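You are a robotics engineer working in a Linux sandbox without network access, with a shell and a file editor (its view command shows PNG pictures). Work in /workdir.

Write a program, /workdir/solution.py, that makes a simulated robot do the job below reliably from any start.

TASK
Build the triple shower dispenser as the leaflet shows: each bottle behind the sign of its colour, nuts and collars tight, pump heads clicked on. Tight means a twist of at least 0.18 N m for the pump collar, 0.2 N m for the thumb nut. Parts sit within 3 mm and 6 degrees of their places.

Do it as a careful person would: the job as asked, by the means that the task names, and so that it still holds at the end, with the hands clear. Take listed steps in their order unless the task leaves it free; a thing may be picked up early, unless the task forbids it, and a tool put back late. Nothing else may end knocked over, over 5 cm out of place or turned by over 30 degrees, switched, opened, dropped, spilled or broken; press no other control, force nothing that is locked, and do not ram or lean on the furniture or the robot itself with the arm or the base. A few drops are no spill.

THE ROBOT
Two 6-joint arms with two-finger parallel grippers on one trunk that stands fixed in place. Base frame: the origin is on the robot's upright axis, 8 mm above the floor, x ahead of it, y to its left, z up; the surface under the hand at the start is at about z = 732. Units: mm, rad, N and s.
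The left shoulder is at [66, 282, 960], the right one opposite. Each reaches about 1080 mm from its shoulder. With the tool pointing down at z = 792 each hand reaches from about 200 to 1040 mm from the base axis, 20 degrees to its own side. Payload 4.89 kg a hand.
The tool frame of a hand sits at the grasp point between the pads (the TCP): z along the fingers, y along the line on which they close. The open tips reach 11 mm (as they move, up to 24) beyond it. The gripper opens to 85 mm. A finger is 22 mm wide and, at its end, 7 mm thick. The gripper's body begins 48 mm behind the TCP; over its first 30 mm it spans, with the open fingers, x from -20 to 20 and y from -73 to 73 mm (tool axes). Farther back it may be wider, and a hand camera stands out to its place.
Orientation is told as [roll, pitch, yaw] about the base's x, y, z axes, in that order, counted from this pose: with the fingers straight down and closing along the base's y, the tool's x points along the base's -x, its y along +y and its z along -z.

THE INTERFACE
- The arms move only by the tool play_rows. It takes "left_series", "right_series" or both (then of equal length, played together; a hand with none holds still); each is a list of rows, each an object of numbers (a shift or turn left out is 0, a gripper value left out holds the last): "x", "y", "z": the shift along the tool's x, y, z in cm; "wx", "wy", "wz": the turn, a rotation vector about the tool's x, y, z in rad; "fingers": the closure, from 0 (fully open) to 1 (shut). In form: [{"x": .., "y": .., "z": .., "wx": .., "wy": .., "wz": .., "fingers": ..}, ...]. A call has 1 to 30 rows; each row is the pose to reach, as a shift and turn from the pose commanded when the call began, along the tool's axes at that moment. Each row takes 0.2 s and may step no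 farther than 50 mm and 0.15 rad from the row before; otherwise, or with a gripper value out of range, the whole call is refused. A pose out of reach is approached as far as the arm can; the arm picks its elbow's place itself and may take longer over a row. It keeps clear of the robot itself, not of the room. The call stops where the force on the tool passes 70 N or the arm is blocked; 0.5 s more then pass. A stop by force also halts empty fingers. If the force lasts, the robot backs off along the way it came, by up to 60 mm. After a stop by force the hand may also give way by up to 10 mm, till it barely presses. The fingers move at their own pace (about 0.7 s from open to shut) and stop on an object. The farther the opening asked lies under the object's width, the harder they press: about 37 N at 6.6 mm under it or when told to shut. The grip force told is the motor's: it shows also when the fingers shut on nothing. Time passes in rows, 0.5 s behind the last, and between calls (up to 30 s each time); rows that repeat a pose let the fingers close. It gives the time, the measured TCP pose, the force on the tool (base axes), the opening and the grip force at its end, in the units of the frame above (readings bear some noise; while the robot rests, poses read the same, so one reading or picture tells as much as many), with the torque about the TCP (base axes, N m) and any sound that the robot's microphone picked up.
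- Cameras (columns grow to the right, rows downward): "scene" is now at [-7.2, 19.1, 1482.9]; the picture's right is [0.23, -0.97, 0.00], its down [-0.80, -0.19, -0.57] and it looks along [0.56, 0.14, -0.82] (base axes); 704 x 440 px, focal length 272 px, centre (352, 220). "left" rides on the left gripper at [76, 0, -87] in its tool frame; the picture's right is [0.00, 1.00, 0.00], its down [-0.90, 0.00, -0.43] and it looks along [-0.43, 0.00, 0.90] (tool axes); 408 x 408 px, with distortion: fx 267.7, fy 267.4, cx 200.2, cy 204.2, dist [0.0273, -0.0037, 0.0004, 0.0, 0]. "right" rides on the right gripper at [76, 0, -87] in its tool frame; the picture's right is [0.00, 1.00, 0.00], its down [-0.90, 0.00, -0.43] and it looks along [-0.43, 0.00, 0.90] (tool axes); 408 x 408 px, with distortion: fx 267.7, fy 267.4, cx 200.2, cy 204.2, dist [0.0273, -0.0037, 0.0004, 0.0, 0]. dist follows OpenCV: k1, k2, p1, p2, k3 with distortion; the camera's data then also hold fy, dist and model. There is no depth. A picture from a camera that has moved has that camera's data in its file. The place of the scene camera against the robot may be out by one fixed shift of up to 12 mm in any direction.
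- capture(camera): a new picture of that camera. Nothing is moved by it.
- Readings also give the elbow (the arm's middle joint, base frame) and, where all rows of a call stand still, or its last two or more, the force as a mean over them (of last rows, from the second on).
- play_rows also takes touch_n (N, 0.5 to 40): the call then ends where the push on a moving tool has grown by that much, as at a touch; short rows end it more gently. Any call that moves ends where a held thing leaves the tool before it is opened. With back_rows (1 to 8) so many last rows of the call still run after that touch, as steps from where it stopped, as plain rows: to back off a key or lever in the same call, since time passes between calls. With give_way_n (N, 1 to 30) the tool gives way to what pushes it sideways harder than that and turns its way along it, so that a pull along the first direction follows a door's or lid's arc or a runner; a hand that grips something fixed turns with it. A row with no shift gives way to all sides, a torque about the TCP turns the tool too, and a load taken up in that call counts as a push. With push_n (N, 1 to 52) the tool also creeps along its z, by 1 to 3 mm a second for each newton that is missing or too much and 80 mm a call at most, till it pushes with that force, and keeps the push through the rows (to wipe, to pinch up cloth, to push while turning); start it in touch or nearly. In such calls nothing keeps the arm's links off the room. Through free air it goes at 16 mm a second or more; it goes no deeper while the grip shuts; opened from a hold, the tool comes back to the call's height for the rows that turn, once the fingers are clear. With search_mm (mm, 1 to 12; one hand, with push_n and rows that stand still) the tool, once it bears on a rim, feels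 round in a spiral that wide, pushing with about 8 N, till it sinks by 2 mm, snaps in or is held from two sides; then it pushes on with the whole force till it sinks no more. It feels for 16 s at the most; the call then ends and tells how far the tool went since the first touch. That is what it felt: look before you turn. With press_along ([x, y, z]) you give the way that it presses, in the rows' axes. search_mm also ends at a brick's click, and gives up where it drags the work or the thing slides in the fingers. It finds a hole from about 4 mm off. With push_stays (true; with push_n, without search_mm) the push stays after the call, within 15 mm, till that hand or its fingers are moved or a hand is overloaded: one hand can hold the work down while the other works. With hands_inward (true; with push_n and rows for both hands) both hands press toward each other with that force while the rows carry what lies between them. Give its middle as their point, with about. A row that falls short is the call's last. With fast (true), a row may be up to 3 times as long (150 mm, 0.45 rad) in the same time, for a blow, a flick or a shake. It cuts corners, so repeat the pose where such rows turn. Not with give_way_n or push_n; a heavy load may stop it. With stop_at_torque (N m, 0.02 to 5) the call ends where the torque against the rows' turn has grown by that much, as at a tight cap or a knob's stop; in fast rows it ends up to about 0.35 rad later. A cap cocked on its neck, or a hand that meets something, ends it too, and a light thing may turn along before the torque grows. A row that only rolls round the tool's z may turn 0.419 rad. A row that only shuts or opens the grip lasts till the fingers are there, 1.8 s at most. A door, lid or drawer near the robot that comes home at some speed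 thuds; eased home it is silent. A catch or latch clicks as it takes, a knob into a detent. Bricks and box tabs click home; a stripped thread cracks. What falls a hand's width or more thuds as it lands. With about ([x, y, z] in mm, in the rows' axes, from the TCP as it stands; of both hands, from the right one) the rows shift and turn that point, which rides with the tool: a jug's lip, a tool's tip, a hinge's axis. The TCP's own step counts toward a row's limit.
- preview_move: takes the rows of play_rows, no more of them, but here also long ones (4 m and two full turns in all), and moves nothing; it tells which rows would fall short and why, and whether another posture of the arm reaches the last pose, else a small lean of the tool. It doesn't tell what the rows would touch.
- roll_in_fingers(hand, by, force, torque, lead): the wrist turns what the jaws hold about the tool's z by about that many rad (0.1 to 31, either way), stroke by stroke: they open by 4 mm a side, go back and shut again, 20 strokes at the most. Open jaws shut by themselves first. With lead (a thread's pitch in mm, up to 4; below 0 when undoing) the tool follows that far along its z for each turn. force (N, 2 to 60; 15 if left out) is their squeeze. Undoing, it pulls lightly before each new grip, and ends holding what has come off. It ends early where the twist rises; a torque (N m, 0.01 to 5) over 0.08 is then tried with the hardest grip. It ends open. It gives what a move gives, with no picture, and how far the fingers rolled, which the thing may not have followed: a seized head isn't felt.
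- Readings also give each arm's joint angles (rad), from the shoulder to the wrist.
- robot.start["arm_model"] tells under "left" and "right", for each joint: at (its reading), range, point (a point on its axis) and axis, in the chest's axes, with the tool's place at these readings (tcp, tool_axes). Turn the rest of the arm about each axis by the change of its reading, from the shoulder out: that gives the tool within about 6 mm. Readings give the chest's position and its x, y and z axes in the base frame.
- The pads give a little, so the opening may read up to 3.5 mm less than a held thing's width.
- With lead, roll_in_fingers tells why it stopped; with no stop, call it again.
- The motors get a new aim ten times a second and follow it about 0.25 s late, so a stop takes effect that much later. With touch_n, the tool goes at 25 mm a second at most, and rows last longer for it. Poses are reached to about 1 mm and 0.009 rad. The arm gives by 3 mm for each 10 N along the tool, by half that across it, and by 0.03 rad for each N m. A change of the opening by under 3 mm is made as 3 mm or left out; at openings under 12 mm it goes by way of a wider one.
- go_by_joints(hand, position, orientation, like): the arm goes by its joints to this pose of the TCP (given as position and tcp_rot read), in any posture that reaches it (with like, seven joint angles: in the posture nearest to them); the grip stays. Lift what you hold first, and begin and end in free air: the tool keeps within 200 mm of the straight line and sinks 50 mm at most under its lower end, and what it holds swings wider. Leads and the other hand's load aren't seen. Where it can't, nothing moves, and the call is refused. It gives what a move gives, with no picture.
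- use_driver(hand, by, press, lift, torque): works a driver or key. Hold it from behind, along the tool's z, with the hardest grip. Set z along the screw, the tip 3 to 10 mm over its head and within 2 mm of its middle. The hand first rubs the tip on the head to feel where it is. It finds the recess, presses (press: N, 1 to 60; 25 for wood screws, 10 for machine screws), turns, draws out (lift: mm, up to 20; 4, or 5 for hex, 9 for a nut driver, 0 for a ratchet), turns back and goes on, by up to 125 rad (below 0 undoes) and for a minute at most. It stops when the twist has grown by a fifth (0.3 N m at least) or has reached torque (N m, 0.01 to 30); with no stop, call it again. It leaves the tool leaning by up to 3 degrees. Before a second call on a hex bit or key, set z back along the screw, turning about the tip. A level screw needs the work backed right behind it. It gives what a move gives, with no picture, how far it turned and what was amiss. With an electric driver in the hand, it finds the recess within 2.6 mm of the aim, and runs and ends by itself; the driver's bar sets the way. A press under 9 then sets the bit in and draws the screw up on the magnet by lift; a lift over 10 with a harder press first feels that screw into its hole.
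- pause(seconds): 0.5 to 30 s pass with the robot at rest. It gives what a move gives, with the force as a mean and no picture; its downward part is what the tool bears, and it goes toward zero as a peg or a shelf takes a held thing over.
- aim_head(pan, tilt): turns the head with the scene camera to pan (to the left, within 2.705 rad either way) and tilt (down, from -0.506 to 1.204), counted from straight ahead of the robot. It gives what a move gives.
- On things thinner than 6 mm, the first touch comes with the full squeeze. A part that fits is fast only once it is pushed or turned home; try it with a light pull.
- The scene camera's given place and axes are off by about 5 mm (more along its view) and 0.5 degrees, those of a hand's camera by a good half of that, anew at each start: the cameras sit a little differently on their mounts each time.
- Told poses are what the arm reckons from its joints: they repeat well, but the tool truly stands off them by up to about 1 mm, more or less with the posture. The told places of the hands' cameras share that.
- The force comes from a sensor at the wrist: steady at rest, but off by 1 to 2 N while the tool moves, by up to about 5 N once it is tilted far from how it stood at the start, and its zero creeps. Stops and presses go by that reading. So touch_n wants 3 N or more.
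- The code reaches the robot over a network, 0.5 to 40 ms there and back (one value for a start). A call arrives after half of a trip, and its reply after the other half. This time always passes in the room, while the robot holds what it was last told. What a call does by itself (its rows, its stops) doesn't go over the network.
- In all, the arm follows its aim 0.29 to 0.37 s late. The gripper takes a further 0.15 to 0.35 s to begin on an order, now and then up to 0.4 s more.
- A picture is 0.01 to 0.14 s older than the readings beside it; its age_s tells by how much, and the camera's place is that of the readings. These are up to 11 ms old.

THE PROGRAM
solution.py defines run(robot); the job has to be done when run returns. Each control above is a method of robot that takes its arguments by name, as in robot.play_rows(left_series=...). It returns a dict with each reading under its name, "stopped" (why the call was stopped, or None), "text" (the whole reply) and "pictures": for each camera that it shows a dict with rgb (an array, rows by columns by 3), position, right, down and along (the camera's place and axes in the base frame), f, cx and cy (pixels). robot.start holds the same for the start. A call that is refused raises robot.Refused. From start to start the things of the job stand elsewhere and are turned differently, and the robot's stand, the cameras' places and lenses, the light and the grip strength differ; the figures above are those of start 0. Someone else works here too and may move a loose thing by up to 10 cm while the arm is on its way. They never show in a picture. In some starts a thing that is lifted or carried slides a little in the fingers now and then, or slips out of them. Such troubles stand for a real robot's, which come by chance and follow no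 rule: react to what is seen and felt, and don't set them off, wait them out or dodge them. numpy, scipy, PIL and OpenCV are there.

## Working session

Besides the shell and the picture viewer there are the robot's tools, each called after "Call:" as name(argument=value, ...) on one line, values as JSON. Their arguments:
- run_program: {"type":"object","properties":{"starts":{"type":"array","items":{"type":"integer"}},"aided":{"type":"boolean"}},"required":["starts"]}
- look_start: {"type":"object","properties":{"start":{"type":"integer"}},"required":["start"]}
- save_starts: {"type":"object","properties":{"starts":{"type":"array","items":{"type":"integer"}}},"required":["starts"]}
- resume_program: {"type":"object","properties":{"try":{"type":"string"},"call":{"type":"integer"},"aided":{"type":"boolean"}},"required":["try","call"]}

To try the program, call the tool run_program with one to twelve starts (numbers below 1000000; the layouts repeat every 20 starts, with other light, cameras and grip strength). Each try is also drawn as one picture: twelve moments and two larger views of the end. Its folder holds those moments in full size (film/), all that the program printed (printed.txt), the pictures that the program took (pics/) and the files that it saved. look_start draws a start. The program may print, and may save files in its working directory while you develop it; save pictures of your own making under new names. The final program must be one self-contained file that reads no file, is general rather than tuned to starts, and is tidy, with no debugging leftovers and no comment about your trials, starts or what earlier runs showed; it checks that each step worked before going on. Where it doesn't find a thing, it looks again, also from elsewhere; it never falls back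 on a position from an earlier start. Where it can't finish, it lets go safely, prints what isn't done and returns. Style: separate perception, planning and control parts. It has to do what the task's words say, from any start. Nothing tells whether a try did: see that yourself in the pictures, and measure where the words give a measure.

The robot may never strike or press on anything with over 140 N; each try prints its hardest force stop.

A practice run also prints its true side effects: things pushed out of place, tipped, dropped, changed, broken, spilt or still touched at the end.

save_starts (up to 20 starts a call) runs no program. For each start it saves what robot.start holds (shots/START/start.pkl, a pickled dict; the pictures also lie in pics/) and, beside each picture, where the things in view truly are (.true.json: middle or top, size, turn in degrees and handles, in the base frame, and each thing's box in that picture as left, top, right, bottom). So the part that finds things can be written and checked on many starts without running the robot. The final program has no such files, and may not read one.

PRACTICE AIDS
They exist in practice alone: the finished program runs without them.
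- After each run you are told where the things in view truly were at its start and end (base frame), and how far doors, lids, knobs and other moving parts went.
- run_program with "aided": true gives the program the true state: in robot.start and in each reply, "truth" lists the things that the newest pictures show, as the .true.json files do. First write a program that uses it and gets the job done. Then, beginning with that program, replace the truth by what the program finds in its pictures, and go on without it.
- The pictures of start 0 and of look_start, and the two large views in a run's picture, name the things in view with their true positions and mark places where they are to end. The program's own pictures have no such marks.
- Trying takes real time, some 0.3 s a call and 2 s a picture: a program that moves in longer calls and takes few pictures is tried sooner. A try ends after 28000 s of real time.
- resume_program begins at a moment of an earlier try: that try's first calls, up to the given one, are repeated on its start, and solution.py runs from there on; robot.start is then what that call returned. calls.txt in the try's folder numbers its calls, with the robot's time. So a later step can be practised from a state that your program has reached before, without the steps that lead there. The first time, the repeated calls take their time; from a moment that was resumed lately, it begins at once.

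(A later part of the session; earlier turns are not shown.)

```bash
cd /workdir && cat src/80_job.py | head -c 29000
```

```text
# =============================================================================
# CONTROL: the job
# =============================================================================
SEEN, SURE = 0.55, 0.72
ATTEMPTS = 12
GUARD = 15.0
# The pushes (N) that are tried on a gripped pump head, each with whether it is twisted meanwhile.
PUSHES = ((12, False), (20, False), (28, False), (24, True), (28, True), (32, True), (38, False), (46, False))


class Builder:
    def __init__(self, robot):
        self.refused = robot.Refused
        self.arms = [Arm(robot, side) for side in SIDES]
        self.scene, self.source, self.clicked, self.tight_pegs = None, None, set(), False
        self.surveys, self.looks = itertools.count(), itertools.count()

    # ---- moving

    def partner(self, arm):
        return self.arms[arm is self.arms[0]]

    def scene_for(self, arm):
        other = self.partner(arm)
        return self.scene if other.parked else self.scene.with_arm(other.reach, other.aim, other.opening)

    def travel(self, arm, tool):
        if self.scene:
            path = plan_path(self.scene_for(arm), arm.reach, arm.aim, tool, arm.opening, arm.load)
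        else:
            top = raised(arm.aim, np.clip(tool[2, 3] - arm.aim[2, 3], 0, 2 * arm.reach.room(arm.aim)))
            path = arm.reach.sweep(arm.aim, top) + arm.reach.sweep(top, tool)
        if path is None:
            raise Trouble(f"there is no free way for the {arm.side} arm")
        lowest = arm.load.at(tool @ arm.hold) if arm.load else hand(tool, arm.opening)
        slow = final_descent(self.scene, path, lowest.heights[0]) if self.scene else len(path)
        if not (arm.play(path[:slow]) and arm.play(path[slow:], touch_n=GUARD)):
            raise Trouble(f"the {arm.side} arm was stopped: {arm.stopped}")
        arm.rest()
        if length(difference(arm.tool, tool)[0]) > 3:
            arm.line(tool)
        if length(difference(arm.tool, tool)[0]) > 5:
            raise Trouble(f"the {arm.side} arm fell short")

    def park(self, arm):
        if not arm.parked:
            self.travel(arm, parking_pose(arm.side))

    def go(self, arm, tool):
        self.park(self.partner(arm))
        self.travel(arm, tool)

    # ---- looking

    def look_from(self, arm, tools):
        views = []
        for tool in tools:
            self.go(arm, tool)
            views.append(arm.look())
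        return views

    def look_at(self, arm, thing, yaws, tilt=0.45, farther=0.0):
        target = np.r_[thing.pivot[:2], max(thing.pivot[2], thing.heights[1] - 30)]
        distance = 170 + 0.8 * thing.shape.radius + farther
        tools = [plan_view(self.scene, arm.reach, target, distance, yaw, tilt) for yaw in yaws]
        return self.look_from(arm, [tool for tool in tools if tool is not None])

    def look_around(self, thing):
        """Views of a thing from three sides, which change from one call to the next."""
        arm = min(self.arms, key=lambda arm: length(thing.pivot - arm.reach.base))
        yaws = bearing(thing.pivot - arm.reach.base) + np.array([-1.5, 1.5, 0]) + 0.4 * np.sin(2 * next(self.looks))
        return self.look_at(arm, thing, yaws, farther=50) or sum(self.survey(), [])

    def survey(self):
        attempt = next(self.surveys)
        return [self.look_from(arm, survey_poses(arm.side, attempt)) for arm in self.arms]

    def explore(self):
        """Finds the stand, calibrates the cameras on it, and finds the rest of the kit."""
        for arm in self.arms:
            arm.line(raised(arm.aim, max(1130 - arm.aim[2, 3], 0)), 40.0)
            arm.fingers(FULL_OPENING)
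        for _ in range(3):
            left, right = self.survey()
            views, pads = left + right, [Pads(left), Pads(right)]
            for pair in pads:
                pair.rough_mount()
            for view in views:
                view.mask_gripper()
            stand = find_stand(views, pads)
            if stand:
                break
        else:
            raise Trouble("the stand was not found")
        close = [self.look_from(arm, calibration_poses(arm.reach, stand)) for arm in self.arms[::-1]]
        calibrate(stand, views + close[0] + close[1], [Pads(left + close[1]), Pads(right + close[0])],
                  (5, 4, 3, 3, 2, 2, 1.5, 1.5))
        self.scene = Scene(find_kit(stand, find_leaflet(stand, views + close[0] + close[1]), views))

    def track_stand(self, views, guesses=()):
        """Measures the stand anew, with all that is fitted to it."""
        def tried(frame, freedom, reaches):
            scene.move_stand(frame)
            return fit(scene.stand, views, freedom, scene.things, reaches, riders=scene.fitted.values()), scene.stand.frame

        scene, before = self.scene, self.scene.stand.frame
        places = [tried(before, NEARBY, reaches) for reaches in (FINE, WIDE[2:])]
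        score, frame = ranked(places + [tried(guess, ON_TABLE, MEDIUM) for guess in guesses])[0]
        scene.move_stand(frame if score > SEEN - 0.1 else before)
        if score <= SEEN - 0.1:
            raise Trouble("the stand is not where it was")

    def locate_stand(self):
        """Measures a stand that may have been shifted; it is searched for if it is far off."""
        try:
            self.track_stand(self.look_around(self.scene.stand))
        except Trouble:
            chart = Chart(sum(self.survey(), []), self.scene.level, *TABLE_AREA, 4.0)
            self.track_stand(chart.views, [frame @ turn(2, angle) for _, frame in chart.candidates(self.scene.stand, 3)
                                           for angle in ACROSS])

    def chart_around(self, thing):
        place = thing.at(raised(thing.frame, self.scene.level - thing.heights[0]))
        return Chart(self.look_around(place), self.scene.level, place.pivot[:2] - 180, place.pivot[:2] + 180, 2.0)

    def locate_board(self, head):
        chart, scene = self.chart_around(head), self.scene
        scene.things = [thing for thing in scene.things if thing.kind != "board"]
        scene.things += find_kind("board", None, 1, chart, scene.things)
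        if not scene.all("board"):
            raise Trouble("the peg board was not found")
        return scene.all("board")[0]

    def charts(self, part, last_seen):
        """Charts on which to search for a part, the likeliest first, each with whether to try tumbled attitudes."""
        scene, fixture = self.scene, SEATS.get(part.kind, [None])[0]
        if last_seen:
            yield from itertools.product([self.chart_around(part)], (False, True))
        for thing in scene.all(fixture):
            yield self.chart_around(thing), False
        chart = Chart(sum(self.survey(), []), scene.level, *TABLE_AREA, 3.0)
        if fixture:
            scene.things = [thing for thing in scene.things if thing.kind != fixture]
            scene.things += [thing for _, thing in search(Thing(fixture, np.eye(4), part.scale), chart, scene.things)]
        yield from itertools.product([chart], (False, True))

    def find(self, step, doubtful):
        """The part for a step. It is searched for if its place is unknown or in doubt."""
        scene = self.scene
        parts = sorted(scene.loose(step.kind, step.colour), key=lambda part: part is not doubtful)
        if parts and parts[0] is not doubtful and parts[0].frame[2, 2] > 0.99:
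            return parts[0]
        part = parts[0] if parts else Thing(step.kind, step.goals(scene)[0], scene.stand.scale, step.colour)
        scene.things, found = scene.besides(part), []
        for chart, tumbled in self.charts(part, bool(parts)):
            results = search(part, chart, scene.things, 2, [part.frame, *step.likely_frames(scene)], tumbled)
            found = ranked(found + [(score - 0.04 * tumbled - 0.03 * scene.tries_near(thing), thing)
                                    for score, thing in results if score > SEEN and (
                                        chart.cell < 3 or all(thing.gap(other) > 0 for _, other in found))])
            if found and found[0][0] > SURE:
                break
        if not found:
            raise Trouble(f"the {part} was not found")
        scene.things.append(found[0][1])
        return found[0][1]

    # ---- picking

    def plan(self, part, step):
        if part.kind == "sign" and part.frame[0, 1] < -0.5:
            part.frame = part.frame @ turn(2, PI)
        if part.kind == "bar" and part.frame[2, 2] < 0:
            part.frame = part.place(z=BAR_TOP) @ turn(0, PI)
        if SYMMETRY[part.kind] == ANY_TURN:
            part.frame = part.frame @ turn(2, bearing(part.frame[2]))
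        move = plan_route(self.scene, self.arms, part, step)
        if move is None or (step in self.clicked and not move.final):
            raise Trouble(f"no grasp takes the {part} to its place")
        return move

    def sight(self, part, move):
        """Measures a part from the side and from over its grasp, where the hand then stands."""
        arm, expected = move.arm, part.at(part.frame)
        grasp = part.frame @ move.grasp.frame
        yaw, roll = lean_and_yaw(grasp)[1], arm.reach.posture(grasp)[1]
        views = self.look_at(arm, part, [yaw - np.copysign(PI / 2, roll)])
        hover = grasp @ shift(z=-HOVER)
        wide = plan_opening(self.scene, arm.reach, hover, move.grasp.opening)
        arm.fingers(move.grasp.opening if wide is None else FULL_OPENING)
        views += self.look_from(arm, [hover if wide is None else wide])
        others = self.scene.besides(part)
        fit(expected, views, ON_TABLE, others)
        seen = settle(expected, views, others, self.scene.level)[1]
        if likeness(seen, views[-1:], others) < SEEN - 0.1 or likeness(seen, views, others) < SEEN:
            raise Trouble(f"the {part} is not where it was")
        move, spin = difference(part.frame, seen.frame)
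        part.frame = seen.frame
        if length(move) > 5 or length(spin) > 0.2:
            raise Trouble(f"the {part} lies otherwise than it seemed")

    def grip(self, arm, part, grasp):
        tool = part.frame @ grasp.frame
        arm.fingers(grasp.opening)
        if not (arm.line(tool @ shift(z=-HOVER), touch_n=GUARD) and arm.line(tool, 4.0, touch_n=5)):
            raise Trouble(f"the fingers met something on the way to the {part}")
        if part.heights[1] < self.scene.level + 7 and arm.feel(-8 * UP, 3):
            arm.line(raised(arm.aim, 1.5))
        miss = inverse(arm.tool) @ tool
        arm.fingers(0)
        if not max(grasp.width - 4, 0.4) < arm.opening < grasp.width + 3:
            raise Trouble(f"the fingers did not close on the {part}")
        arm.load, arm.width, arm.clicked = part, arm.opening, False
        arm.hold = shift(miss[0, 3], 0, miss[2, 3]) @ turn(1, miss[0, 2]) @ inverse(grasp.frame)

    def lift(self, arm, height, force):
        part, start = arm.load, arm.aim
        if not arm.line(raised(start, height), 5.0, touch_n=force):
            arm.load = None
            arm.line(start)
            raise Trouble(f"the {part} does not come free")

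    def hold_down(self, helper, board, head):
        tool = plan_hold_down(self.scene_for(helper), helper.reach, board, head)
        if tool is None:
            raise Trouble("there is no room to hold the peg board down")
        helper.fingers(0)
        self.travel(helper, tool @ shift(z=-SIDE_STEP))
        if not (helper.line(raised(tool, 4), touch_n=6) and helper.feel(-9 * UP)):
            raise Trouble("the fingers missed the peg board")
        helper.push_down(20, push_stays=True)

    def check_off_peg(self, arm):
        """Turns a lifted head a little, to see whether the peg board hangs on it; if so, both are put back."""
        before = arm.look()
        arm.line(raised(arm.aim, 10) @ turn(2, np.copysign(0.1, arm.reach.posture(arm.aim)[1])))
        if share_carried(arm.load, before, arm.look()) > 0.2:
            self.tight_pegs = True
            raise Trouble("the head sticks on its peg")

    def pick(self, part, move):
        """Grips a part and lifts it. Once a head has stuck on its peg, the other hand holds the board down."""
        arm, helper, pegged = move.arm, self.partner(move.arm), self.scene.on_board(part)
        board = self.locate_board(part) if pegged and self.tight_pegs else None
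        self.sight(part, move)
        self.grip(arm, part, move.grasp)
        self.source = part.frame, move.lift
        if board:
            self.hold_down(helper, board, part)
        self.lift(arm, move.lift, 30 if board else min(8 + 2 * len(self.scene.tried_grips), 14))
        if board:
            helper.line(helper.aim @ shift(z=-SIDE_STEP))
            self.park(helper)
            helper.fingers(FULL_OPENING)
        if pegged:
            self.check_off_peg(arm)

    def check_hold(self, arm, view, caution=1.0):
        frame = find_slide(arm.load, view, caution)
        if frame is not None:
            arm.load.frame, arm.hold = frame, inverse(arm.tool) @ frame

    # ---- placing

    def carry(self, arm, frame):
        self.go(arm, frame @ inverse(arm.hold))

    def lower(self, arm, goal, entry):
        """Takes the load down to where it touches."""
        arm.line(raised(goal, entry + 4) @ inverse(arm.hold))
        arm.feel(-UP * (entry + 8))

    def withdraw(self, arm):
        """Lets go, and backs off far enough to open the fingers wide."""
        arm.fingers(max(arm.opening, arm.width + PLAY))
        arm.line(arm.aim @ shift(z=-HOVER), touch_n=GUARD)
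        wide = plan_opening(self.scene, arm.reach, arm.aim, arm.opening)
        arm.line(raised(arm.aim, HOVER) if wide is None else wide, touch_n=GUARD)
        arm.fingers(FULL_OPENING)

    def set_down(self, arm, goal, entry):
        part = arm.load
        self.carry(arm, raised(goal, entry + 15))
        self.check_hold(arm, arm.look())
        self.lower(arm, goal, entry)
        self.withdraw(arm)
        part.frame = goal

    def insert(self, arm, step, goal):
        """Brings the load over its place, measures both once more, and lowers it. It feels for the way in if need be."""
        part = arm.load
        entry = step.entry * part.scale
        deep_enough = step.landing * part.scale + 2.2 if step.landing else min(0.55 * entry, 8)
        self.check_hold(arm, arm.look())
        self.carry(arm, raised(goal, entry + 15))
        for caution in (1.0, 0.5, 0.0):
            view = arm.look()
            self.check_hold(arm, view, caution)
            self.track_stand([view])
            goal = step.goal_near(self.scene, goal)
            self.lower(arm, goal, entry)
            if part.position[2] - goal[2, 3] >= deep_enough:
                arm.push_down(8, search_mm=3)
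            if part.position[2] - goal[2, 3] < deep_enough:
                return
            arm.line(raised(arm.aim, goal[2, 3] + entry + 15 - part.position[2]))
        raise Trouble(f"the {part} does not go in")

    def screw(self, arm, step, part):
        """Turns a nut or a collar down till it is tight."""
        torque, lead = THREADS[step.kind]
        seat = step.goal_near(self.scene, part.frame)
        seated = (seat @ inverse(arm.hold))[2, 3]
        for _ in range(8):
            stop = arm.roll(31, lead * part.scale, torque=torque)
            if "torque asked for" in stop:
                part.frame = seat
                return
            arm.line(tool_pose((*seat[:2, 3], max(arm.aim[2, 3], seated + 1)), lean_and_yaw(arm.aim)[1]))
        raise Trouble(f"the {part} does not get tight")

    def press(self, arm, step, head):
        """Sets a pump head straight and pushes it on till it clicks. One that sticks is twisted to and fro under the push."""
        seat = step.goals(self.scene)[0]
        self.check_hold(arm, arm.look())
        arm.line(raised(seat, head.position[2] - seat[2, 3]) @ inverse(arm.hold))
        arm.load, head.frame = None, seat
        for force, twisting in PUSHES:
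            if step not in self.clicked:
                arm.push_down(force, plan_twist(self.scene, arm, head) if twisting else None)
                self.note_click(arm, step)
        if step not in self.clicked:
            self.press_on_top(arm, step, head)

    def press_on_top(self, arm, step, head):
        """The shut fingers press harder than a grip can."""
        self.withdraw(arm)
        home = plan_press(self.scene, arm, head)
        self.go(arm, raised(home, HOVER))
        arm.fingers(0)
        arm.line(raised(home, step.entry + 3))
        arm.feel(-UP * (step.entry + 4))
        for force in (12, 25, 40, 52):
            if step not in self.clicked and arm.tool[2, 3] > home[2, 3] - 4:
                arm.push_down(force)
                self.note_click(arm, step)
        arm.line(raised(arm.aim, 10))
        if step not in self.clicked:
            raise Trouble("the head did not click")

    def note_click(self, arm, step):
        if arm.clicked:
            self.clicked.add(step)

    def verify(self, arm, step, part):
        """Looks at a fitted part from two sides to see that it sits at its place."""
        yaw, roll = lean_and_yaw(arm.aim)[1], arm.reach.posture(arm.aim)[1]
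        views = [arm.look()] + self.look_at(arm, part, [yaw - np.copysign(PI / 2, roll)], 0.6)
        self.track_stand(views)
        others = self.scene.besides(part)
        part.frame = step.goal_near(self.scene, part.frame)
        fit(part, views, (4, 4, 0, 0, 0, 0.1), others)
        score, seen = settle(part, views, others, self.scene.level)
        part.frame = step.goal_turned_like(self.scene, seen.frame) if step in self.clicked else seen.frame
        if score < SEEN or not step.holds(self.scene, part):
            raise Trouble(f"the {part} does not sit right")

    # ---- the steps

    def pull_stand(self):
        """Slides the empty stand a little nearer if one of its posts is out of reach."""
        stand, move = self.scene.stand, plan_pull(self.scene, self.arms)
        if move:
            arm, tool = move.arm, stand.frame @ move.grasp.frame
            self.scene.tried_grips.append(tool)
            self.go(arm, tool @ shift(z=-HOVER))
            self.grip(arm, stand, move.grasp)
            arm.load = None
            arm.line(move.goal @ move.grasp.frame, 2.0, touch_n=25)
            self.withdraw(arm)
            stand.frame = move.goal
            self.locate_stand()
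        return True

    def fit_part(self, step, part):
        """Takes a part to its place, or one move nearer; tells whether it is fitted."""
        at_place = step.holds(self.scene, part, fastened=False) or step in self.clicked
        if at_place and not step.landing:
            return True
        move = self.plan(part, step)
        self.scene.tried_grips.append(part.frame @ move.grasp.frame)
        if at_place and move.final:
            self.sight(part, move)
            self.grip(move.arm, part, move.grasp)
        else:
            self.pick(part, move)
            if not move.final:
                self.set_down(move.arm, move.goal, move.descent)
                return False
            self.insert(move.arm, step, move.goal)
            self.note_click(move.arm, step)
            if step.kind == "head" and move.grasp.frame[2, 2] > -0.8:
                self.withdraw(move.arm)
                return False
        if step.kind in THREADS:
            self.screw(move.arm, step, part)
        elif step.kind == "head":
            self.press(move.arm, step, part)
        self.withdraw(move.arm)
        self.verify(move.arm, step, part)
        return True

    def recover(self):
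        """Puts back what is held, and takes the hands out of the work."""
        for arm in self.arms:
            if arm.load:
                self.set_down(arm, *self.source)
            elif arm.opening < FULL_OPENING - 2:
                arm.width = max(arm.opening, arm.width)
                self.withdraw(arm)

    def persist(self, name, attempt):
        """Repeats an attempt till it is done. After trouble the hands are freed and the stand is measured anew."""
        troubled, self.scene.tried_grips = False, []
        for _ in range(ATTEMPTS):
            try:
                if troubled:
                    self.recover()
                    self.locate_stand()
                    troubled = False
                if attempt():
                    return
            except (Trouble, self.refused) as trouble:
                troubled = True
                print(f"{name}: {trouble}")
        raise Trouble(f"the {name} could not be put in place")

    def do(self, step, part=None):
        def attempt():
            nonlocal part
            part = part if step in self.clicked else self.find(step, part)
            return self.fit_part(step, part)

        self.persist(step, attempt)
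        self.scene.fitted[step] = part

    def inspect(self):
        """Looks once more at the parts that nothing locks in, and puts back any that has been knocked out."""
        scene = self.scene
        loose = [step for step in scene.fitted if step.kind in ("tray", "sign")]
        arm = min(self.arms, key=lambda arm: length(scene.stand.position - arm.reach.base))
        views = self.look_at(arm, scene.fitted[loose[0]], bearing(scene.stand.frame[:3, 1]) + np.array([-0.5, 0.5]), 0.6)
        self.track_stand(views)
        for step in loose:
            part = scene.fitted[step]
            if settle(part, views, scene.besides(part), scene.level)[0] < SEEN - 0.15:
                self.do(step, scene.fitted.pop(step))


def run(robot):
    builder, steps = Builder(robot), leaflet_steps()
    try:
        builder.explore()
        builder.persist("stand", builder.pull_stand)
        while steps:
            builder.do(steps[0])
            steps.pop(0)
        builder.inspect()
        print("The dispenser is built.")
    except (Trouble, robot.Refused) as trouble:
        print(f"Stopped, as {trouble}. Not done: {', '.join(map(str, steps)) or 'the last check'}.")
    try:
        builder.recover()
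        for arm in builder.arms:
            builder.park(arm)
    except (Trouble, robot.Refused) as trouble:
        print(f"The hands are not parked, as {trouble}.")
```

```bash
cd /workdir && cat src/50_reach.py src/70_arm.py
```

```text
# =============================================================================
# PLANNING: reach, clearance, paths, views and grasps
# =============================================================================
TOOL_DOWN = pose(axes=np.diag([-1.0, 1.0, -1.0]))
CAMERA_AT = np.array([76.0, 0.0, -87.0])
CAMERA_TILT = 0.445
FULL_OPENING = 85.0
LIMB_RADIUS = 65.0
TALLEST = 135.0


def lean_and_yaw(tool):
    """Splits a tool's attitude into a yaw about the vertical and a lean (a level rotation vector)."""
    axis = np.cross(-UP, tool[:3, 2])
    lean = unit(axis) * np.arctan2(length(axis), -tool[2, 2])
    level = Rotation.from_rotvec(-lean).as_matrix() @ tool[:3, :3]
    return lean, bearing(-level[:, 0])


def tool_pose(position, yaw=0.0, lean=(0, 0, 0)):
    return nudged(pose(position) @ turn(2, yaw) @ TOOL_DOWN, spin=lean)


def camera_pose(target, distance, yaw, tilt):
    """The tool pose whose camera looks at a target, facing the yaw and tilted from straight down."""
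    tool = turn(2, yaw) @ turn(1, CAMERA_TILT - tilt) @ TOOL_DOWN
    sight = np.array([np.cos(yaw) * np.sin(tilt), np.sin(yaw) * np.sin(tilt), -np.cos(tilt)])
    return pose(target - distance * sight - tool[:3, :3] @ CAMERA_AT) @ tool


def straight(start, end, step, turn_step=0.13, least=1):
    move, spin = difference(start, end)
    count = int(max(least, np.ceil(length(move) / step), np.ceil(length(spin) / turn_step)))
    return [nudged(start, move * i / count, spin * i / count) for i in range(1, count + 1)]


class Reach:
    """The inverse kinematics of one arm, in its elbow-up posture."""

    def __init__(self, model, chest):
        points, axes = np.array(model["point"]) + chest, np.array(model["axis"])
        self.base = points[0]
        self.upper = length(np.cross(points[3] - points[1], axes[1]))
        self.fore = length(np.cross(points[4] - points[3], axes[1]))
        self.aside = (points[5] - points[0]) @ axes[1]
        self.wrist = abs((points[6] - points[5]) @ axes[5])
        self.hand = abs((np.array(model["tcp"]) + chest - points[5]) @ axes[6])
        self.roll_limit = model["range"][-1][1]

    def heading(self, tool):
        wrist = tool[..., :3, 3] - self.hand * tool[..., :3, 2] - self.base
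        return bearing(wrist) - np.arcsin(self.aside / np.maximum(length(wrist[..., :2]), abs(self.aside)))

    def posture(self, tool):
        """For one pose or many: the room (mm) left to the ends of the reach, the wrist's roll, and the wrist's joints."""
        heading, fingers, camera_side = self.heading(tool), tool[..., :3, 2], tool[..., :3, 0]
        ahead = np.stack([np.cos(heading), np.sin(heading), 0 * heading], -1)
        across = np.cross(UP, ahead)
        link = unit(np.cross(fingers, across))
        wrist = tool[..., :3, 3] - self.hand * fingers - self.base
        joint = wrist - self.wrist * link
        span = np.hypot(dot(joint, ahead), joint[..., 2])
        roll = np.arctan2(dot(camera_side, np.cross(fingers, link)), -dot(camera_side, link))
        nearest = np.clip(-dot(self.base[:2], joint[..., :2]) / length(joint[..., :2]) ** 2, 0, 1)
        to_trunk = length(self.base[:2] + nearest[..., None] * joint[..., :2])
        room = np.min([self.upper + self.fore - span, span - 165, 200 * (self.roll_limit - abs(roll)),
                       300 * (0.93 - abs(dot(fingers, across))), dot(joint, ahead) - 60, 3 * (to_trunk - 215)], axis=0)
        return room, roll, self.base + np.array([wrist, joint, joint - self.aside * across])

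    def limbs(self, tool):
        """Points along the wrist and the forearm."""
        wrist, joint, forearm = self.posture(tool)[2]
        out, span = unit(forearm - self.base), length(forearm - self.base)
        along = (span ** 2 + self.upper ** 2 - self.fore ** 2) / (2 * span)
        elbow = self.base + along * out + np.sqrt(max(self.upper ** 2 - along ** 2, 0)) * unit(UP - out[2] * out)
        return np.vstack([np.linspace(wrist, joint, 3), np.linspace(joint, forearm, 4), np.linspace(forearm, elbow, 9)])

    def room(self, tool):
        return self.posture(tool)[0]

    def cost(self, tool):
        """How awkward tool poses are; infinite where they are out of reach or the fingers do not point down enough."""
        room, roll, _ = self.posture(tool)
        tilt = np.arccos(np.clip(-tool[..., 2, 2], -1, 1))
        crossing = ramp(abs(tool[..., 1, 3] - self.base[1]), 250, 850)
        cost = 2 * tilt + 4 * abs(tool[..., 2, 1]) + 0.1 * abs(roll) + ramp(room, 50, 6) + 0.8 * crossing
        return np.where((room < 6) | (tilt > 1.16), np.inf, cost)

    def sweep(self, start, end, step=40.0):
        """Poses along a line on which the wrist turns the way that keeps it inside its range."""
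        (lean_a, yaw_a), (lean_b, yaw_b) = lean_and_yaw(start), lean_and_yaw(end)
        yaw_a, yaw_b = (near + wrap(yaw - near) for yaw, near in
                        ((yaw_a, self.heading(start) + self.posture(start)[1]),
                         (yaw_b, self.heading(end) + self.posture(end)[1])))
        move = end[:3, 3] - start[:3, 3]
        count = int(max(1, np.ceil(length(move) / step), np.ceil((abs(yaw_b - yaw_a) + length(lean_b - lean_a)) / 0.14)))
        return [tool_pose(start[:3, 3] + move * t, yaw_a + (yaw_b - yaw_a) * t, lean_a + (lean_b - lean_a) * t)
                for t in np.arange(1, count + 1) / count]


# =============================================================================
# CONTROL: one arm
# =============================================================================
POSE_SCATTER = np.diag([0.35] * 3 + [0.003] * 3) ** 2


class Trouble(Exception):
    """A step did not work out."""


class Arm:
    def __init__(self, robot, side):
        self.robot, self.side, self.calibration = robot, side, Calibration()
        self.reach = Reach(robot.start["arm_model"][side], np.array(robot.start["chest position"]))
        self.load, self.hold, self.width, self.clicked = None, None, 0.0, False
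        self.read(robot.start)
        self.told_aim, self.doubt, self.resting = self.told, 0.1 * POSE_SCATTER, True

    @property
    def tool(self):
        return self.calibration.offset @ self.told

    @property
    def aim(self):
        return self.calibration.offset @ self.told_aim

    @aim.setter
    def aim(self, tool):
        self.told_aim = inverse(self.calibration.offset) @ tool

    @property
    def parked(self):
        return length(difference(self.aim, parking_pose(self.side))[0]) < 10

    def read(self, reply):
        def value(name):
            return np.array(reply[f"{self.side}_{name}"], float)

        self.told = pose(value("position"), Rotation.from_euler("xyz", value("tcp_rot")).as_matrix()) @ TOOL_DOWN
        self.force, self.opening = value("contact_force"), float(value("opening"))
        self.stopped = reply["stopped"] or ""
        self.clicked |= any(sound in str(reply.get("heard")) for sound in ("snap", "click"))
        if self.load:
            self.load.frame = self.tool @ self.hold

    def check_load(self):
        if self.load and ("left the tool" in self.stopped or self.opening < max(self.width - 5, 0.3 * self.width)):
            lost, self.load = self.load, None
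            raise Trouble(f"the {lost} slipped out of the fingers")

    def rows(self, poses, opening=None):
        rows = []
        for target in poses:
            step = inverse(self.aim) @ target
            values = np.r_[step[:3, 3] / 10, Rotation.from_matrix(step[:3, :3]).as_rotvec()]
            rows.append(dict(zip(("x", "y", "z", "wx", "wy", "wz"), values.tolist())))
            if opening is not None:
                rows[-1]["fingers"] = float(np.clip(1 - opening / FULL_OPENING, 0, 1))
        return {f"{self.side}_series": rows}

    def play(self, poses, opening=None, **options):
        """Runs through the poses, a row each; tells whether the last was reached without a stop."""
        for first in range(0, len(poses), 30):
            batch, start = poses[first:first + 30], self.aim
            self.read(self.robot.play_rows(**self.rows(batch, opening), **options))
            self.aim, self.resting = batch[-1], False
            move = self.aim[:3, 3] - start[:3, 3]
            lever = np.block([[np.eye(3), np.cross(move, np.eye(3))], [np.zeros((3, 3)), np.eye(3)]])
            self.doubt = lever @ self.doubt @ lever.T
            if "on the row's line" in self.stopped:
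                self.aim = nudged(self.aim, unit(move) * (unit(move) @ difference(self.aim, self.tool)[0]))
                self.doubt[:3, :3] += 0.2 * np.outer(unit(move), unit(move))
            elif self.stopped or {"push_n", "give_way_n"} & set(options):
                self.lose_aim()
            self.check_load()
            if self.stopped:
                return False
        return True

    def line(self, tool, step=10.0, **options):
        reached = self.play(straight(self.aim, tool, step), **options)
        self.rest()
        return reached

    def feel(self, move, force=4.0):
        """Moves slowly by a vector; tells whether something was touched on the way."""
        return not self.line(nudged(self.aim, move), 3.0, touch_n=force)

    def push_down(self, force, poses=None, **options):
        self.play(poses or [self.aim] * 8, push_n=force, press_along=(-self.aim[2, :3]).tolist(), **options)

    def roll(self, angle, lead, **options):
        """Turns what is between the fingers and lets go of it; tells why the turning stopped."""
        self.load = None
        self.read(self.robot.roll_in_fingers(hand=self.side, by=angle, force=15, lead=float(np.sign(angle) * lead), **options))
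        self.lose_aim()
        return self.stopped

    def fingers(self, opening):
        self.load = None
        if abs(opening - self.opening) > 1:
            self.play([self.aim], opening)
            self.rest()

    def lose_aim(self):
        self.aim, self.doubt, self.resting = self.tool, 4 * POSE_SCATTER, False

    def rest(self):
        """Lets the arm settle. Rows count from the commanded pose, so its estimate is corrected by the reading."""
        if not self.resting:
            self.read(self.robot.pause(seconds=0.5))
            self.resting = True
            miss = np.r_[difference(self.aim, self.tool)]
            if length(miss[:3]) > 3 or length(miss[3:]) > 0.03:
                self.doubt = 1000 * POSE_SCATTER
            gain = self.doubt @ np.linalg.inv(self.doubt + POSE_SCATTER)
            self.aim = nudged(self.aim, *np.split(gain @ miss, 2))
            self.doubt = self.doubt - gain @ self.doubt + 0.01 * POSE_SCATTER

    def look(self):
        self.rest()
        picture = self.robot.capture(camera=self.side)["pictures"][self.side]
        return View(picture, self.told, self.opening, self.calibration)
```

```bash
cd /workdir && cat src/60_plan.py
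```

```text
class Scene:
    """The table and all that is known to be on it."""

    def __init__(self, things):
        self.things, self.fitted, self.tried_grips = things, {}, []
        self.stand, self.leaflet = self.all("stand")[0], self.all("leaflet")[0]
        self.level = self.stand.position[2]
        self.area = ConvexHull([thing.position[:2] for thing in things]).equations

    def all(self, kind):
        return [thing for thing in self.things if thing.kind == kind]

    def loose(self, kind, colour):
        return [thing for thing in self.all(kind) if thing.colour == colour and thing not in self.fitted.values()]

    def besides(self, thing):
        return [other for other in self.things if other is not thing]

    def with_arm(self, reach, tool, opening):
        """The scene with a hand and its arm in it, for the other arm to keep clear of."""
        ball = np.vstack([ring(np.cos(angle), np.sin(angle), count=8) for angle in (-1.2, -0.4, 0.4, 1.2)]) * 1.1 * LIMB_RADIUS
        limbs = [np.vstack([ball + start, ball + end]) for start, end in itertools.pairwise(reach.limbs(tool)[[0, 2, 6, -1]])]
        scene = copy.copy(self)
        scene.things = self.things + [hand(tool, opening), Thing("arm", np.eye(4), 1.0, shape=Shape(limbs, step=30.0))]
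        return scene

    def on_board(self, part):
        return part.kind == "head" and part.frame[2, 2] > 0.98 and 5 < part.position[2] - self.level < 16

    def tries_near(self, thing):
        return sum(thing.distance_to(grip[None, :3, 3], 30.0) < 25 for grip in self.tried_grips)

    def move_stand(self, frame):
        (move, spin), about = difference(self.stand.frame, frame), self.stand.position
        for thing in (self.stand, *self.fitted.values()):
            thing.frame = nudged(thing.frame, move, spin, about)

    def clearance(self, body, ignore=(), cap=20.0):
        gaps = [body.gap(thing, cap + 10) - 10 if thing.kind == "leaflet" else body.gap(thing, cap)
                for thing in self.things if thing not in ignore]
        return min(gaps + [cap, body.heights[0] - self.level + 1])

    def arm_clearance(self, reach, tool, opening, ignore=(), cap=20.0):
        """The clearance of a hand and its arm; below zero where the pose is out of reach."""
        if reach.room(tool) < 3:
            return -100.0
        limbs = reach.limbs(tool)
        lowest = limbs[:, 2].min() - self.level
        near = [thing for thing in self.things if lowest < 280 or thing.kind in ("leaflet", "hand", "arm")]
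        to_wall = self.leaflet.position[0] + 190 - limbs[:, 0].max()
        free = min(lowest, to_wall, *(thing.distance_to(limbs, cap + LIMB_RADIUS) for thing in near))
        return min(free - LIMB_RADIUS, self.clearance(hand(tool, opening), ignore, cap))

    def lift_height(self, part, frame):
        """How far a part has to rise from a frame to come clear of what it rests in."""
        below = [thing for thing in self.besides(part) if part.at(frame).gap(thing) < 1.5]
        heights = (h for h in range(10, 130, 10) if all(part.at(raised(frame, h)).gap(thing) > 3 for thing in below))
        return max(next(heights, 130) + 10, 30)


def parking_pose(side):
    sign = 1 if side == "left" else -1
    return tool_pose((380, 700 * sign, 1140), 0.8 * sign)


def survey_poses(side, attempt):
    """High poses from which a hand sees its half of the table; they differ from one attempt to the next."""
    outer, inner = (500, 200) if side == "left" else (-400, -100)
    yaw = (0, 0.7, -0.7)[attempt % 3]
    return [camera_pose(np.array([x, y - 120 * yaw, 1220]), 0, yaw, 0.26)
            for x, y in ((380, outer), (680, outer), (680, inner), (380, inner))]


def calibration_poses(reach, stand):
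    """Poses over the stand that differ in the wrist's roll."""
    out = unit((stand.position - reach.base) * (1, 1, 0))
    poses = [tool_pose(stand.position, bearing(out), np.cross(-UP, out) * lean) @ shift(z=-250) for lean in np.arange(0, 1, 0.05)]
    tool = next((tool for tool in poses if reach.room(tool) > 15), poses[-1])
    return [tool @ turn(2, reach.posture(tool)[1] - roll) for roll in np.linspace(-2.5, 2.5, 5)]


def plan_path(scene, reach, start, end, opening, load=None):
    """A free way between two tool poses. An empty hand goes high; a load is carried slowly and no higher than need be."""
    def clearance(tool):
        free = scene.arm_clearance(reach, tool, opening, [load])
        return min(free, scene.clearance(load.at(tool @ inverse(start) @ load.frame), [load])) if load else free

    def over(tool, height, pull):
        toward = (reach.base + (480, -0.2 * reach.base[1], 0) - tool[:3, 3]) * (1, 1, 0)
        return nudged(tool, unit(toward) * min(pull, length(toward)) + UP * (height - tool[2, 3]))

    def climbing_late(level_leg):
        heights = [start[2, 3] + max(scene.level + 40 - load.heights[0], 0)]
        for tool in level_leg:
            heights.append(next((height for height in np.arange(heights[-1], tool[2, 3], 10)
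                                 if clearance(over(tool, height, 0)) >= 20), tool[2, 3]))
        heights = np.array(heights[1:])
        return [over(tool, max(heights[i:] - 20 * np.arange(-1, len(heights) - i - 1).clip(0)), 0)
                for i, tool in enumerate(level_leg)]

    lowest = max(start[2, 3], end[2, 3])
    cruise = scene.level + (start[2, 3] - load.heights[0] + 40 if load else 25 + min(160, length(end[:2, 3] - start[:2, 3])))
    needed = [18, np.clip(clearance(start) - 1, -20, 8), np.clip(clearance(end) - 1, 0, 8)]
    options = itertools.product((0, 50, 120, 300), lowest + np.arange(0, 360, 20))
    for pull, height in sorted(options, key=lambda option: option[0] + abs(option[1] - cruise)):
        corners = [start, over(start, height, pull), over(end, height, pull), end]
        if min(map(reach.room, corners[1:])) >= 3 and all(
                clearance(tool) >= least for i, least in zip((1, 0, 2), needed) for tool in reach.sweep(*corners[i:i + 2], 20.0)):
            if load and not pull:
                corners[1:3] = climbing_late(corners[1:2] + reach.sweep(*corners[1:3], 20.0))[:-1] + corners[2:3]
            return [tool for a, b in zip(corners, corners[1:]) if not np.allclose(a, b, atol=1e-3)
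                    for tool in reach.sweep(a, b, 30.0 if load else 40.0)]
    return None


def final_descent(scene, path, bottom):
    """The index from which a path only sinks among the things on the table; at its end the lowest point is at the bottom."""
    heights = np.array([tool[2, 3] for tool in path])
    sinking = (np.diff(heights, prepend=np.inf) < -0.5) & (heights - heights[-1:] + bottom < scene.level + TALLEST)
    return len(path) - np.cumprod(sinking[::-1]).sum()


def plan_opening(scene, reach, tool, opening):
    """The nearest pose straight behind or above a tool pose where the hand has room to open wide, if the way is free."""
    for direction in (-tool[:3, 2], UP):
        for there in (nudged(tool, way * direction) for way in range(0, 120, 8)):
            if scene.arm_clearance(reach, there, FULL_OPENING) > 6:
                return there
            if scene.arm_clearance(reach, there, opening) < MARGIN:
                break
    return None


def plan_view(scene, reach, target, distance, yaw, tilt=0.4):
    """A free tool pose whose camera looks at the target, as near as may be to the wished direction."""
    options = itertools.product(np.arange(-8, 8) * PI / 8, (-0.3, 0, 0.25, 0.5, 0.75), (0, 40, 90, 160))
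    for swing, lean, back in sorted(options, key=lambda o: abs(o[0]) + 2 * abs(o[1]) + o[2] / 70):
        tool = camera_pose(target, distance + back, yaw + swing, tilt + lean)
        if reach.room(tool) > 20 and tool[2, 2] < -0.6 and scene.arm_clearance(reach, tool, FULL_OPENING, cap=30) >= 30:
            return tool
    return None


ROUND = np.arange(ANY_TURN) * 2 * PI / ANY_TURN
ACROSS, ALONG, ON_END = np.array([0, PI]), np.array([0.5 * PI, 1.5 * PI]), None
STEEP, ANY_TILT = np.arange(-45, 46, 15), np.arange(-105, 106, 15)
SLANTED = np.array([-60, -45, -30, 30, 45, 60])
BESIDE_SPOUT, NEAR_SPOUT = np.r_[ALONG - 0.45, ALONG + 0.45], np.r_[ACROSS - 0.55, ACROSS + 0.55]
# Where a part may be pinched: point, turns about its axis, tilts (degrees), width, reach of the tips beyond the point, cost.
PINCHES = {
    "tray": [((x, y, 15), ACROSS, STEEP, 2.8, 6, abs(x) / 40) for x in (0, -45, 45) for y in (-14.5, 14.5)]
    + [((x, 0, 11), ACROSS, STEEP, 31.8, 6, 3) for x in (-45, 0, 45)]
    + [((x, 0, 10), turns, (0, 180), width, 2, 3) for x in (-45, 0, 45) for turns, width in ((ACROSS, 31), (ON_END, 20))],
    "sign": [((0, 0, 22), ACROSS, STEEP, 4, 7, 0), ((0, 0, 14), ALONG, (-90, 90), 49.8, 0.5, 3),
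             ((0, 0, 4), ALONG, (-45, 45), 49.8, -10.3, 3), ((0, 0, 9), ALONG, (-60, 60), 49.8, -5.8, 3),
             ((0, 0, 6), ACROSS, STEEP + 180, 4, 7, 4), ((19, 0, 14), (0,), STEEP + 90, 4, 7, 4),
             ((-19, 0, 14), (0,), STEEP - 90, 4, 7, 4), ((0, 0, 14), ALONG, range(0, 360, 15), 49.8, 0.5, 5)]
    + [((x, 0, 14), ON_END, range(0, 360, 15), 28, 0.5, 4) for x in (0, -18, 18)],
    "bottle": [((0, 0, 106), ROUND, ANY_TILT, 24.6, 13, 0)] + [((0, 0, z), ROUND[::6], ANY_TILT, 49.4, 12, 2) for z in (70, 50)],
    "stand": [((x, ROW_Y, 92), ROUND, SLANTED, 14.5, 9, 0) for x in (-POST_X, POST_X)],
    "bar": [((x, 0, 2.5), ACROSS, STEEP, 43.4, 6, abs(x) / 15) for x in (0, -33, 33)]
    + [((x, y, 2.5), ON_END, (0, 180), 5, 6, 4) for x in (-33, 33) for y in (-14, 14)],
    "nut": [((0, 0, 10.5), ROUND, ANY_TILT, 26, 6.5, 0), ((0, 0, 13), ROUND, SLANTED, 26, 5, 1),
            ((0, 0, 3), ROUND, SLANTED + 180, 26, 5, 1)],
    "collar": [((0, 0, 10), ROUND, ANY_TILT, 31.8, 6.5, 0), ((0, 0, 16), ROUND, SLANTED, 31.8, 9, 1),
               ((0, 0, 1), ROUND, SLANTED + 180, 31.8, 9, 1)],
    "insert": [((0, 0, 111), ROUND, (-15, 0, 15), 15.3, 5.5, 0), ((0, 0, 129), ROUND, ANY_TILT, 7.9, 6, 2),
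               ((0, 0, 101.7), ROUND, ANY_TILT, 24.1, 5.5, 4), ((0, 0, 87), ROUND, (-90, 90), 14, 5.5, 3)],
    "head": [((0, 0, 19.5), ALONG, ANY_TILT, 23.6, 9, 0), ((0, 0, 19.5), BESIDE_SPOUT, ANY_TILT, 23.6, 9, 1),
             ((0, 0, 19.5), ALONG, (180,), 23.6, 2.5, 2), ((0, 0, 25), NEAR_SPOUT, SLANTED, 23.6, 4.9, 3),
             ((0, 0, 19.5), NEAR_SPOUT, np.r_[SLANTED, SLANTED + 180, -90, 90], 23.6, 2.1, 3),
             ((0, 0, 5), ROUND, np.r_[SLANTED, 0] + 180, 18.4, 6, 3)],
}
PLAY, HOVER, MARGIN, SIDE_STEP = 11.0, 45.0, 1.2, 100


class Grasp:
    """A pose of the tool in a part's frame."""

    def __init__(self, part, frame, width, cost):
        self.part, self.frame, self.width, self.cost = part, frame, width, cost
        self.opening = width + PLAY

    def sound(self):
        """Whether the shut hand meets the part with the faces of its pads alone."""
        return self.part.kind == "tray" or hand(self.frame, self.width + 2).gap(self.part) > 0


@functools.cache
def grasps(kind, scale):
    part, found = Thing(kind, np.eye(4), scale), []
    for point, turns, tilts, width, bite, cost in PINCHES[kind]:
        attitudes = [turn(0, angle) for angle in ALONG] if turns is ON_END else [turn(2, angle) for angle in turns]
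        for attitude, tilt, shorter in itertools.product(attitudes, np.radians(tilts), (0, 1.2, 2.5, 5)[:2 + (bite > 2) + (bite > 5)]):
            frame = (pose(np.array(point) * scale) @ attitude @ turn(1, tilt) @ TOOL_DOWN
                     @ shift(z=bite - shorter - tip_depth(width * scale)))
            found.append(Grasp(part, frame, width * scale, cost + 0.5 * shorter))
    return found


class Move(NamedTuple):
    """A way to take a part to a goal, with the straight lift at its start and the straight descent at its end."""
    arm: object
    grasp: Grasp
    goal: np.ndarray
    lift: float
    descent: float
    final: bool = True


def plan_move(scene, arms, part, frame, goals, descent, margin, goal_costs=0.0, coaxial=False):
    """The easiest move that takes a part from a frame to one of the goals, if there is any."""
    def free(arm, grasp, tool):
        return grasp.sound and all(scene.arm_clearance(arm.reach, tool @ shift(z=-back), grasp.opening, [part]) > margin
                                   for back in (0, 15, 30, HOVER))

    def cost(arm, tools, widths, rise):
        tips = tools[..., 2, 3] + tools[..., 2, 2] * tip_depth(widths) - 11 * abs(tools[..., 2, 0]) - (
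            widths / 2 + 7) * abs(tools[..., 2, 1])
        costs = [arm.reach.cost(poses) for poses in (tools, raised(tools, rise), tools @ shift(z=-HOVER))]
        tried = sum(ramp(length(tools[..., :3, 3] - grip[:3, 3]), 40, 10) * ramp((tools * grip)[..., :3, :3].sum((-1, -2)), 2.3, 3)
                    for grip in scene.tried_grips)
        return np.where(tips > scene.level + 0.5, np.max(costs, axis=0) + tried, np.inf)

    lift, goals = scene.lift_height(part, frame), np.array(goals)
    options = [grasp for grasp in grasps(part.kind, part.scale) if not coaxial or grasp.frame[2, 2] < -0.999]
    tools, widths = frame @ np.array([grasp.frame for grasp in options]), np.array([grasp.width for grasp in options])
    starts = [(grasp.cost + first, arm, grasp) for arm in arms for grasp, first in zip(options, cost(arm, tools, widths, lift))]
    best, least = None, np.inf
    for first, arm, grasp in sorted(starts, key=lambda start: start[0]):
        if first >= least:
            break
        totals = first + goal_costs + cost(arm, goals @ grasp.frame, grasp.width, descent + 15)
        order = np.argsort(totals)[:(totals < least).sum()]
        if len(order) and free(arm, grasp, frame @ grasp.frame):
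            index = next((index for index in order if free(arm, grasp, goals[index] @ grasp.frame)), None)
            if index is not None:
                best, least = Move(arm, grasp, goals[index], lift, descent), totals[index]
    return best


class Step:
    """A step of the leaflet: a part and its place in the stand.

    The part comes straight down from the entry height and may be stopped at the landing height, both counted from
    its place. Where it has a host, it is centred on that earlier part.
    """

    def __init__(self, kind, place, entry, landing=0.0, colour=None, host=None):
        self.kind, self.place, self.entry, self.landing = kind, place, entry, landing
        self.colour, self.host = colour, host

    def __str__(self):
        side = ("left ", "middle ", "right ")[1 + int(np.sign(self.place[0]))]
        return (f"{self.colour} " if self.colour else "" if self.kind in ("tray", "bar") else side) + self.kind

    def goals(self, scene):
        frame = scene.stand.place(*self.place)
        if self.host:
            host = scene.fitted[self.host]
            frame[:2, 3] = host.to_base(host.shape.corners.max(0) * UP)[:2]
        return alike(self.kind, frame)

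    def goal_near(self, scene, frame):
        return min(self.goals(scene), key=lambda goal: length(difference(goal, frame)[1]))

    def goal_turned_like(self, scene, frame):
        goal = self.goals(scene)[0]
        return goal @ turn(2, bearing((inverse(goal) @ frame)[:3, 0]))

    def likely_frames(self, scene):
        """Where a part that was let go over its place may have stayed."""
        return [raised(self.goals(scene)[0], height) for height in {0, 0.8 * self.landing}]

    def holds(self, scene, part, fastened=True):
        """Whether the part is at its place. Before it is fastened it may be as high as its landing, and turned any way."""
        move, spin = difference(self.goal_near(scene, part.frame), part.frame)
        rise = 0.0 if fastened else self.landing
        tilted = part.frame[2, 2] < np.cos(np.radians(10 if rise else 6))
        turned = not rise and SYMMETRY[part.kind] != ANY_TURN and length(spin) > np.radians(6)
        return length(move - UP * np.clip(move[2], 0, rise)) < 3 and not tilted and not turned


def leaflet_steps():
    columns = list(zip((-PITCH, 0, PITCH), COLOUR_ORDER))
    tray = Step("tray", (0, TRAY_Y, PLATE), 9)
    signs = [Step("sign", (x, SIGN_Y, PLATE), 9, colour=colour) for x, colour in columns]
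    bottles = [Step("bottle", (x, ROW_Y, PLATE), 24, colour=colour) for x, colour in columns]
    bar = Step("bar", (0, ROW_Y, POST_SHOULDER), 25)
    nuts = [Step("nut", (x, ROW_Y, POST_SHOULDER + BAR_TOP), 16, 9.8) for x in (-POST_X, POST_X)]
    inserts = [Step("insert", (*step.place[:2], PLATE + BOTTLE_TOP - FLANGE), 101, host=step) for step in bottles]
    collars = [Step("collar", (*step.place[:2], 116.2), 45, 8.3, host=step) for step in bottles]
    heads = [Step("head", (*step.place[:2], 149.8), 13, 8.3, host=step) for step in collars]
    return [tray, *signs, *bottles, bar, *nuts, *inserts, *collars, *heads]


# The torque (N m) to which a part is tightened, and its thread's lead.
THREADS = {"nut": (0.3, 1.2), "collar": (0.27, 3.0)}


def plan_fitting(scene, arms, part, frame, step, margin=MARGIN):
    """The easiest move that takes a part from a frame straight to its place in the stand."""
    keep_face = np.array([0, 4]) if step.kind == "sign" else 0.0
    return plan_move(scene, arms, part, frame, step.goals(scene), step.entry * part.scale, margin, keep_face, step.kind in THREADS)


def plan_twist(scene, arm, head):
    """Tool poses that turn a gripped head to and fro on its stem, as far as there is room."""
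    def turned(angle):
        return nudged(arm.aim, spin=angle * UP, about=head.position)

    def widest(angles):
        return next((angle for angle in angles if scene.arm_clearance(arm.reach, turned(angle), arm.opening, [head]) > 0), 0)

    limits = [widest(way * np.array([0.5, 0.35, 0.2, 0.1])) for way in (-1, 1)]
    return [turned(angle) for angle in np.interp(np.sin(np.arange(1, 28).clip(0, 24) * PI / 12), (-1, 0, 1), np.insert(limits, 1, 0))]


def tips_on(point, yaw, lean):
    """The tool pose that has the lowest edge of the shut finger tips on a point."""
    tool = tool_pose(point, yaw, lean)
    return tool @ shift(*(9, 5) * np.clip(15 * tool[2, :2], -1, 1), -tip_depth(0))


def plan_hold_down(scene, reach, board, head):
    """The easiest tool pose in which shut fingers hold the board down beside its pegs, while a head is pulled off."""
    def free(tool):
        way_in = [tool @ shift(z=-back) for back in range(0, SIDE_STEP + 1, 20)]
        return all(scene.arm_clearance(reach, there, 0, [board]) > 4 for there in way_in) and all(
            scene.arm_clearance(reach, raised(way_in[-1], height), 0) > 12 for height in range(0, 121, 30))

    peg, tools, costs = board.to_local(head.position), [], []
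    for x, heading, tilt, side in itertools.product(range(-70, 71, 20), ROUND, (0.5, 0.7, 0.9, 1.1), ROUND[::6]):
        if abs(x - peg[0]) > 40:
            lean = tilt * np.array([np.sin(heading), -np.cos(heading), 0])
            tools.append(tips_on(board.to_base((x, -np.copysign(10, peg[1]), 10)), heading + side, lean))
            costs.append(abs(x - peg[0]) / (86 - x * np.sign(x - peg[0])))
    costs = costs + reach.cost(np.array(tools))
    return next((tools[index] for index in np.argsort(costs) if costs[index] < np.inf and free(tools[index])), None)


def plan_press(scene, arm, head):
    """The easiest tool pose in which shut fingers press on the middle of a head's top."""
    top = head.to_base(head.shape.corners.max(0) * UP)
    lean = np.cross(-UP, unit((top - arm.reach.base) * (1, 1, 0)))
    tools = [tips_on(top, yaw, lean * tilt) for yaw in (lean_and_yaw(arm.aim)[1], *ROUND) for tilt in np.arange(0, 0.6, 0.1)]
    return min(tools, key=lambda tool: arm.reach.cost(raised(tool, HOVER)) + 0.15 * length(difference(arm.aim, tool)[1])
               + 10 * (scene.leaflet.gap(hand(tool, FULL_OPENING)) < 15))


def plan_pull(scene, arms):
    """Where a post stands too far off for a nut to be screwed on: the least slide of the stand that brings it in reach."""
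    def room(frame):
        tools = [tool_pose(stand.at(frame).to_base((x, ROW_Y, POST_TOP)) + (HOVER + 12) * UP) for x in (-POST_X, POST_X)]
        return min(max(arm.reach.room(tool) for arm in arms) for tool in tools)

    stand = scene.stand
    if room(stand.frame) > 12:
        return None
    slides = itertools.product(range(0, 41, 5), ROUND[::2], np.radians(np.arange(-20, 21, 4)))
    frames = [nudged(stand.frame, (way * np.cos(heading), way * np.sin(heading), 0), angle * UP)
              for way, heading, angle in sorted(slides, key=lambda slide: slide[0] + 100 * abs(slide[2]))]
    for wanted in (28, 18, 10):
        for frame in frames:
            if room(frame) > wanted and all(stand.at(frame).gap(thing) > min(stand.gap(thing) - 1, 8) for thing in scene.besides(stand)):
                move = plan_move(scene, arms, stand, stand.frame, [frame], 0, MARGIN)
                if move:
                    return move
    return None


def free_spots(scene, part, count):
    """Places on the bare table, among the kit and handy for both arms, with room round them for a part."""
    def room(spot):
        column = np.array([(*spot, scene.level + height) for height in (4, 60, 110)])
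        return min(thing.distance_to(column, wanted) for thing in scene.besides(part))

    wanted = part.shape.radius * part.scale + 55
    spots = np.array(list(itertools.product(range(330, 900, 30), range(-420, 450, 30))), float)
    spots = spots[(spots @ scene.area[:, :2].T + scene.area[:, 2]).max(1) < 0]
    spots = spots[np.argsort([length(spot - (520, 0)) - 12 * room(spot) for spot in spots])]
    chosen = []
    while len(spots) and len(chosen) < count:
        chosen.append(spots[0])
        spots = spots[length(spots - spots[0]) > 120]
    return chosen


def plan_route(scene, arms, part, step):
    """The first of the fewest moves that take a part to its place; between them it is put on the table and taken anew.

    Where no such moves lead on, it is let go on a free spot, tipped toward upright if may be, to come to rest by itself.
    """
    def onward(frame, stops, margin=MARGIN):
        if not stops:
            return plan_fitting(scene, arms, part, frame, step, margin)
        move = plan_move(scene, arms, part, frame, [goal for stop in stops for goal in alike(part.kind, stop)], 10, margin)
        return move and move._replace(final=False)

    def put_down(downs, height=0.0):
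        frames = [shift(*spot) @ turn(2, yaw) @ part.resting(down, scene.level + height).frame
                  for spot in spots for down in downs for yaw in ROUND[::3]]
        return [frame for frame in frames if all(part.at(frame).gap(thing) > 8 for thing in scene.besides(part))]

    move, stops = onward(part.frame, []), []
    if move:
        return move
    spots = free_spots(scene, part, 3)
    frames = put_down([down for down, height in RESTS[part.kind] if height == 0])
    while not move:
        leads_on = [onward(frame, stops) is not None for frame in frames]
        stops, frames = ([frame for frame, good in zip(frames, leads_on) if good == wanted] for wanted in (True, False))
        stops = [stop for stop in stops if all(abs(stop - frame)[:3, :3].max() > 0.2 for frame in alike(part.kind, part.frame))
                 or length(stop[:3, 3] - part.position) > 20]
        if not stops:
            break
        move = onward(part.frame, stops)
    down = -part.frame[2, :3]
    tipped = [turn(np.argmax(part.shape.half[:2]), angle)[:3, :3] @ down for angle in (-1.0, 1.0)]
    tipped = [other for other in tipped if other[2] < down[2] - 0.3]
    for margin, stops in itertools.product((MARGIN, -2.0), (put_down(tipped, 10), put_down([down]))):
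        move = move or onward(part.frame, stops, margin)
    return move
```

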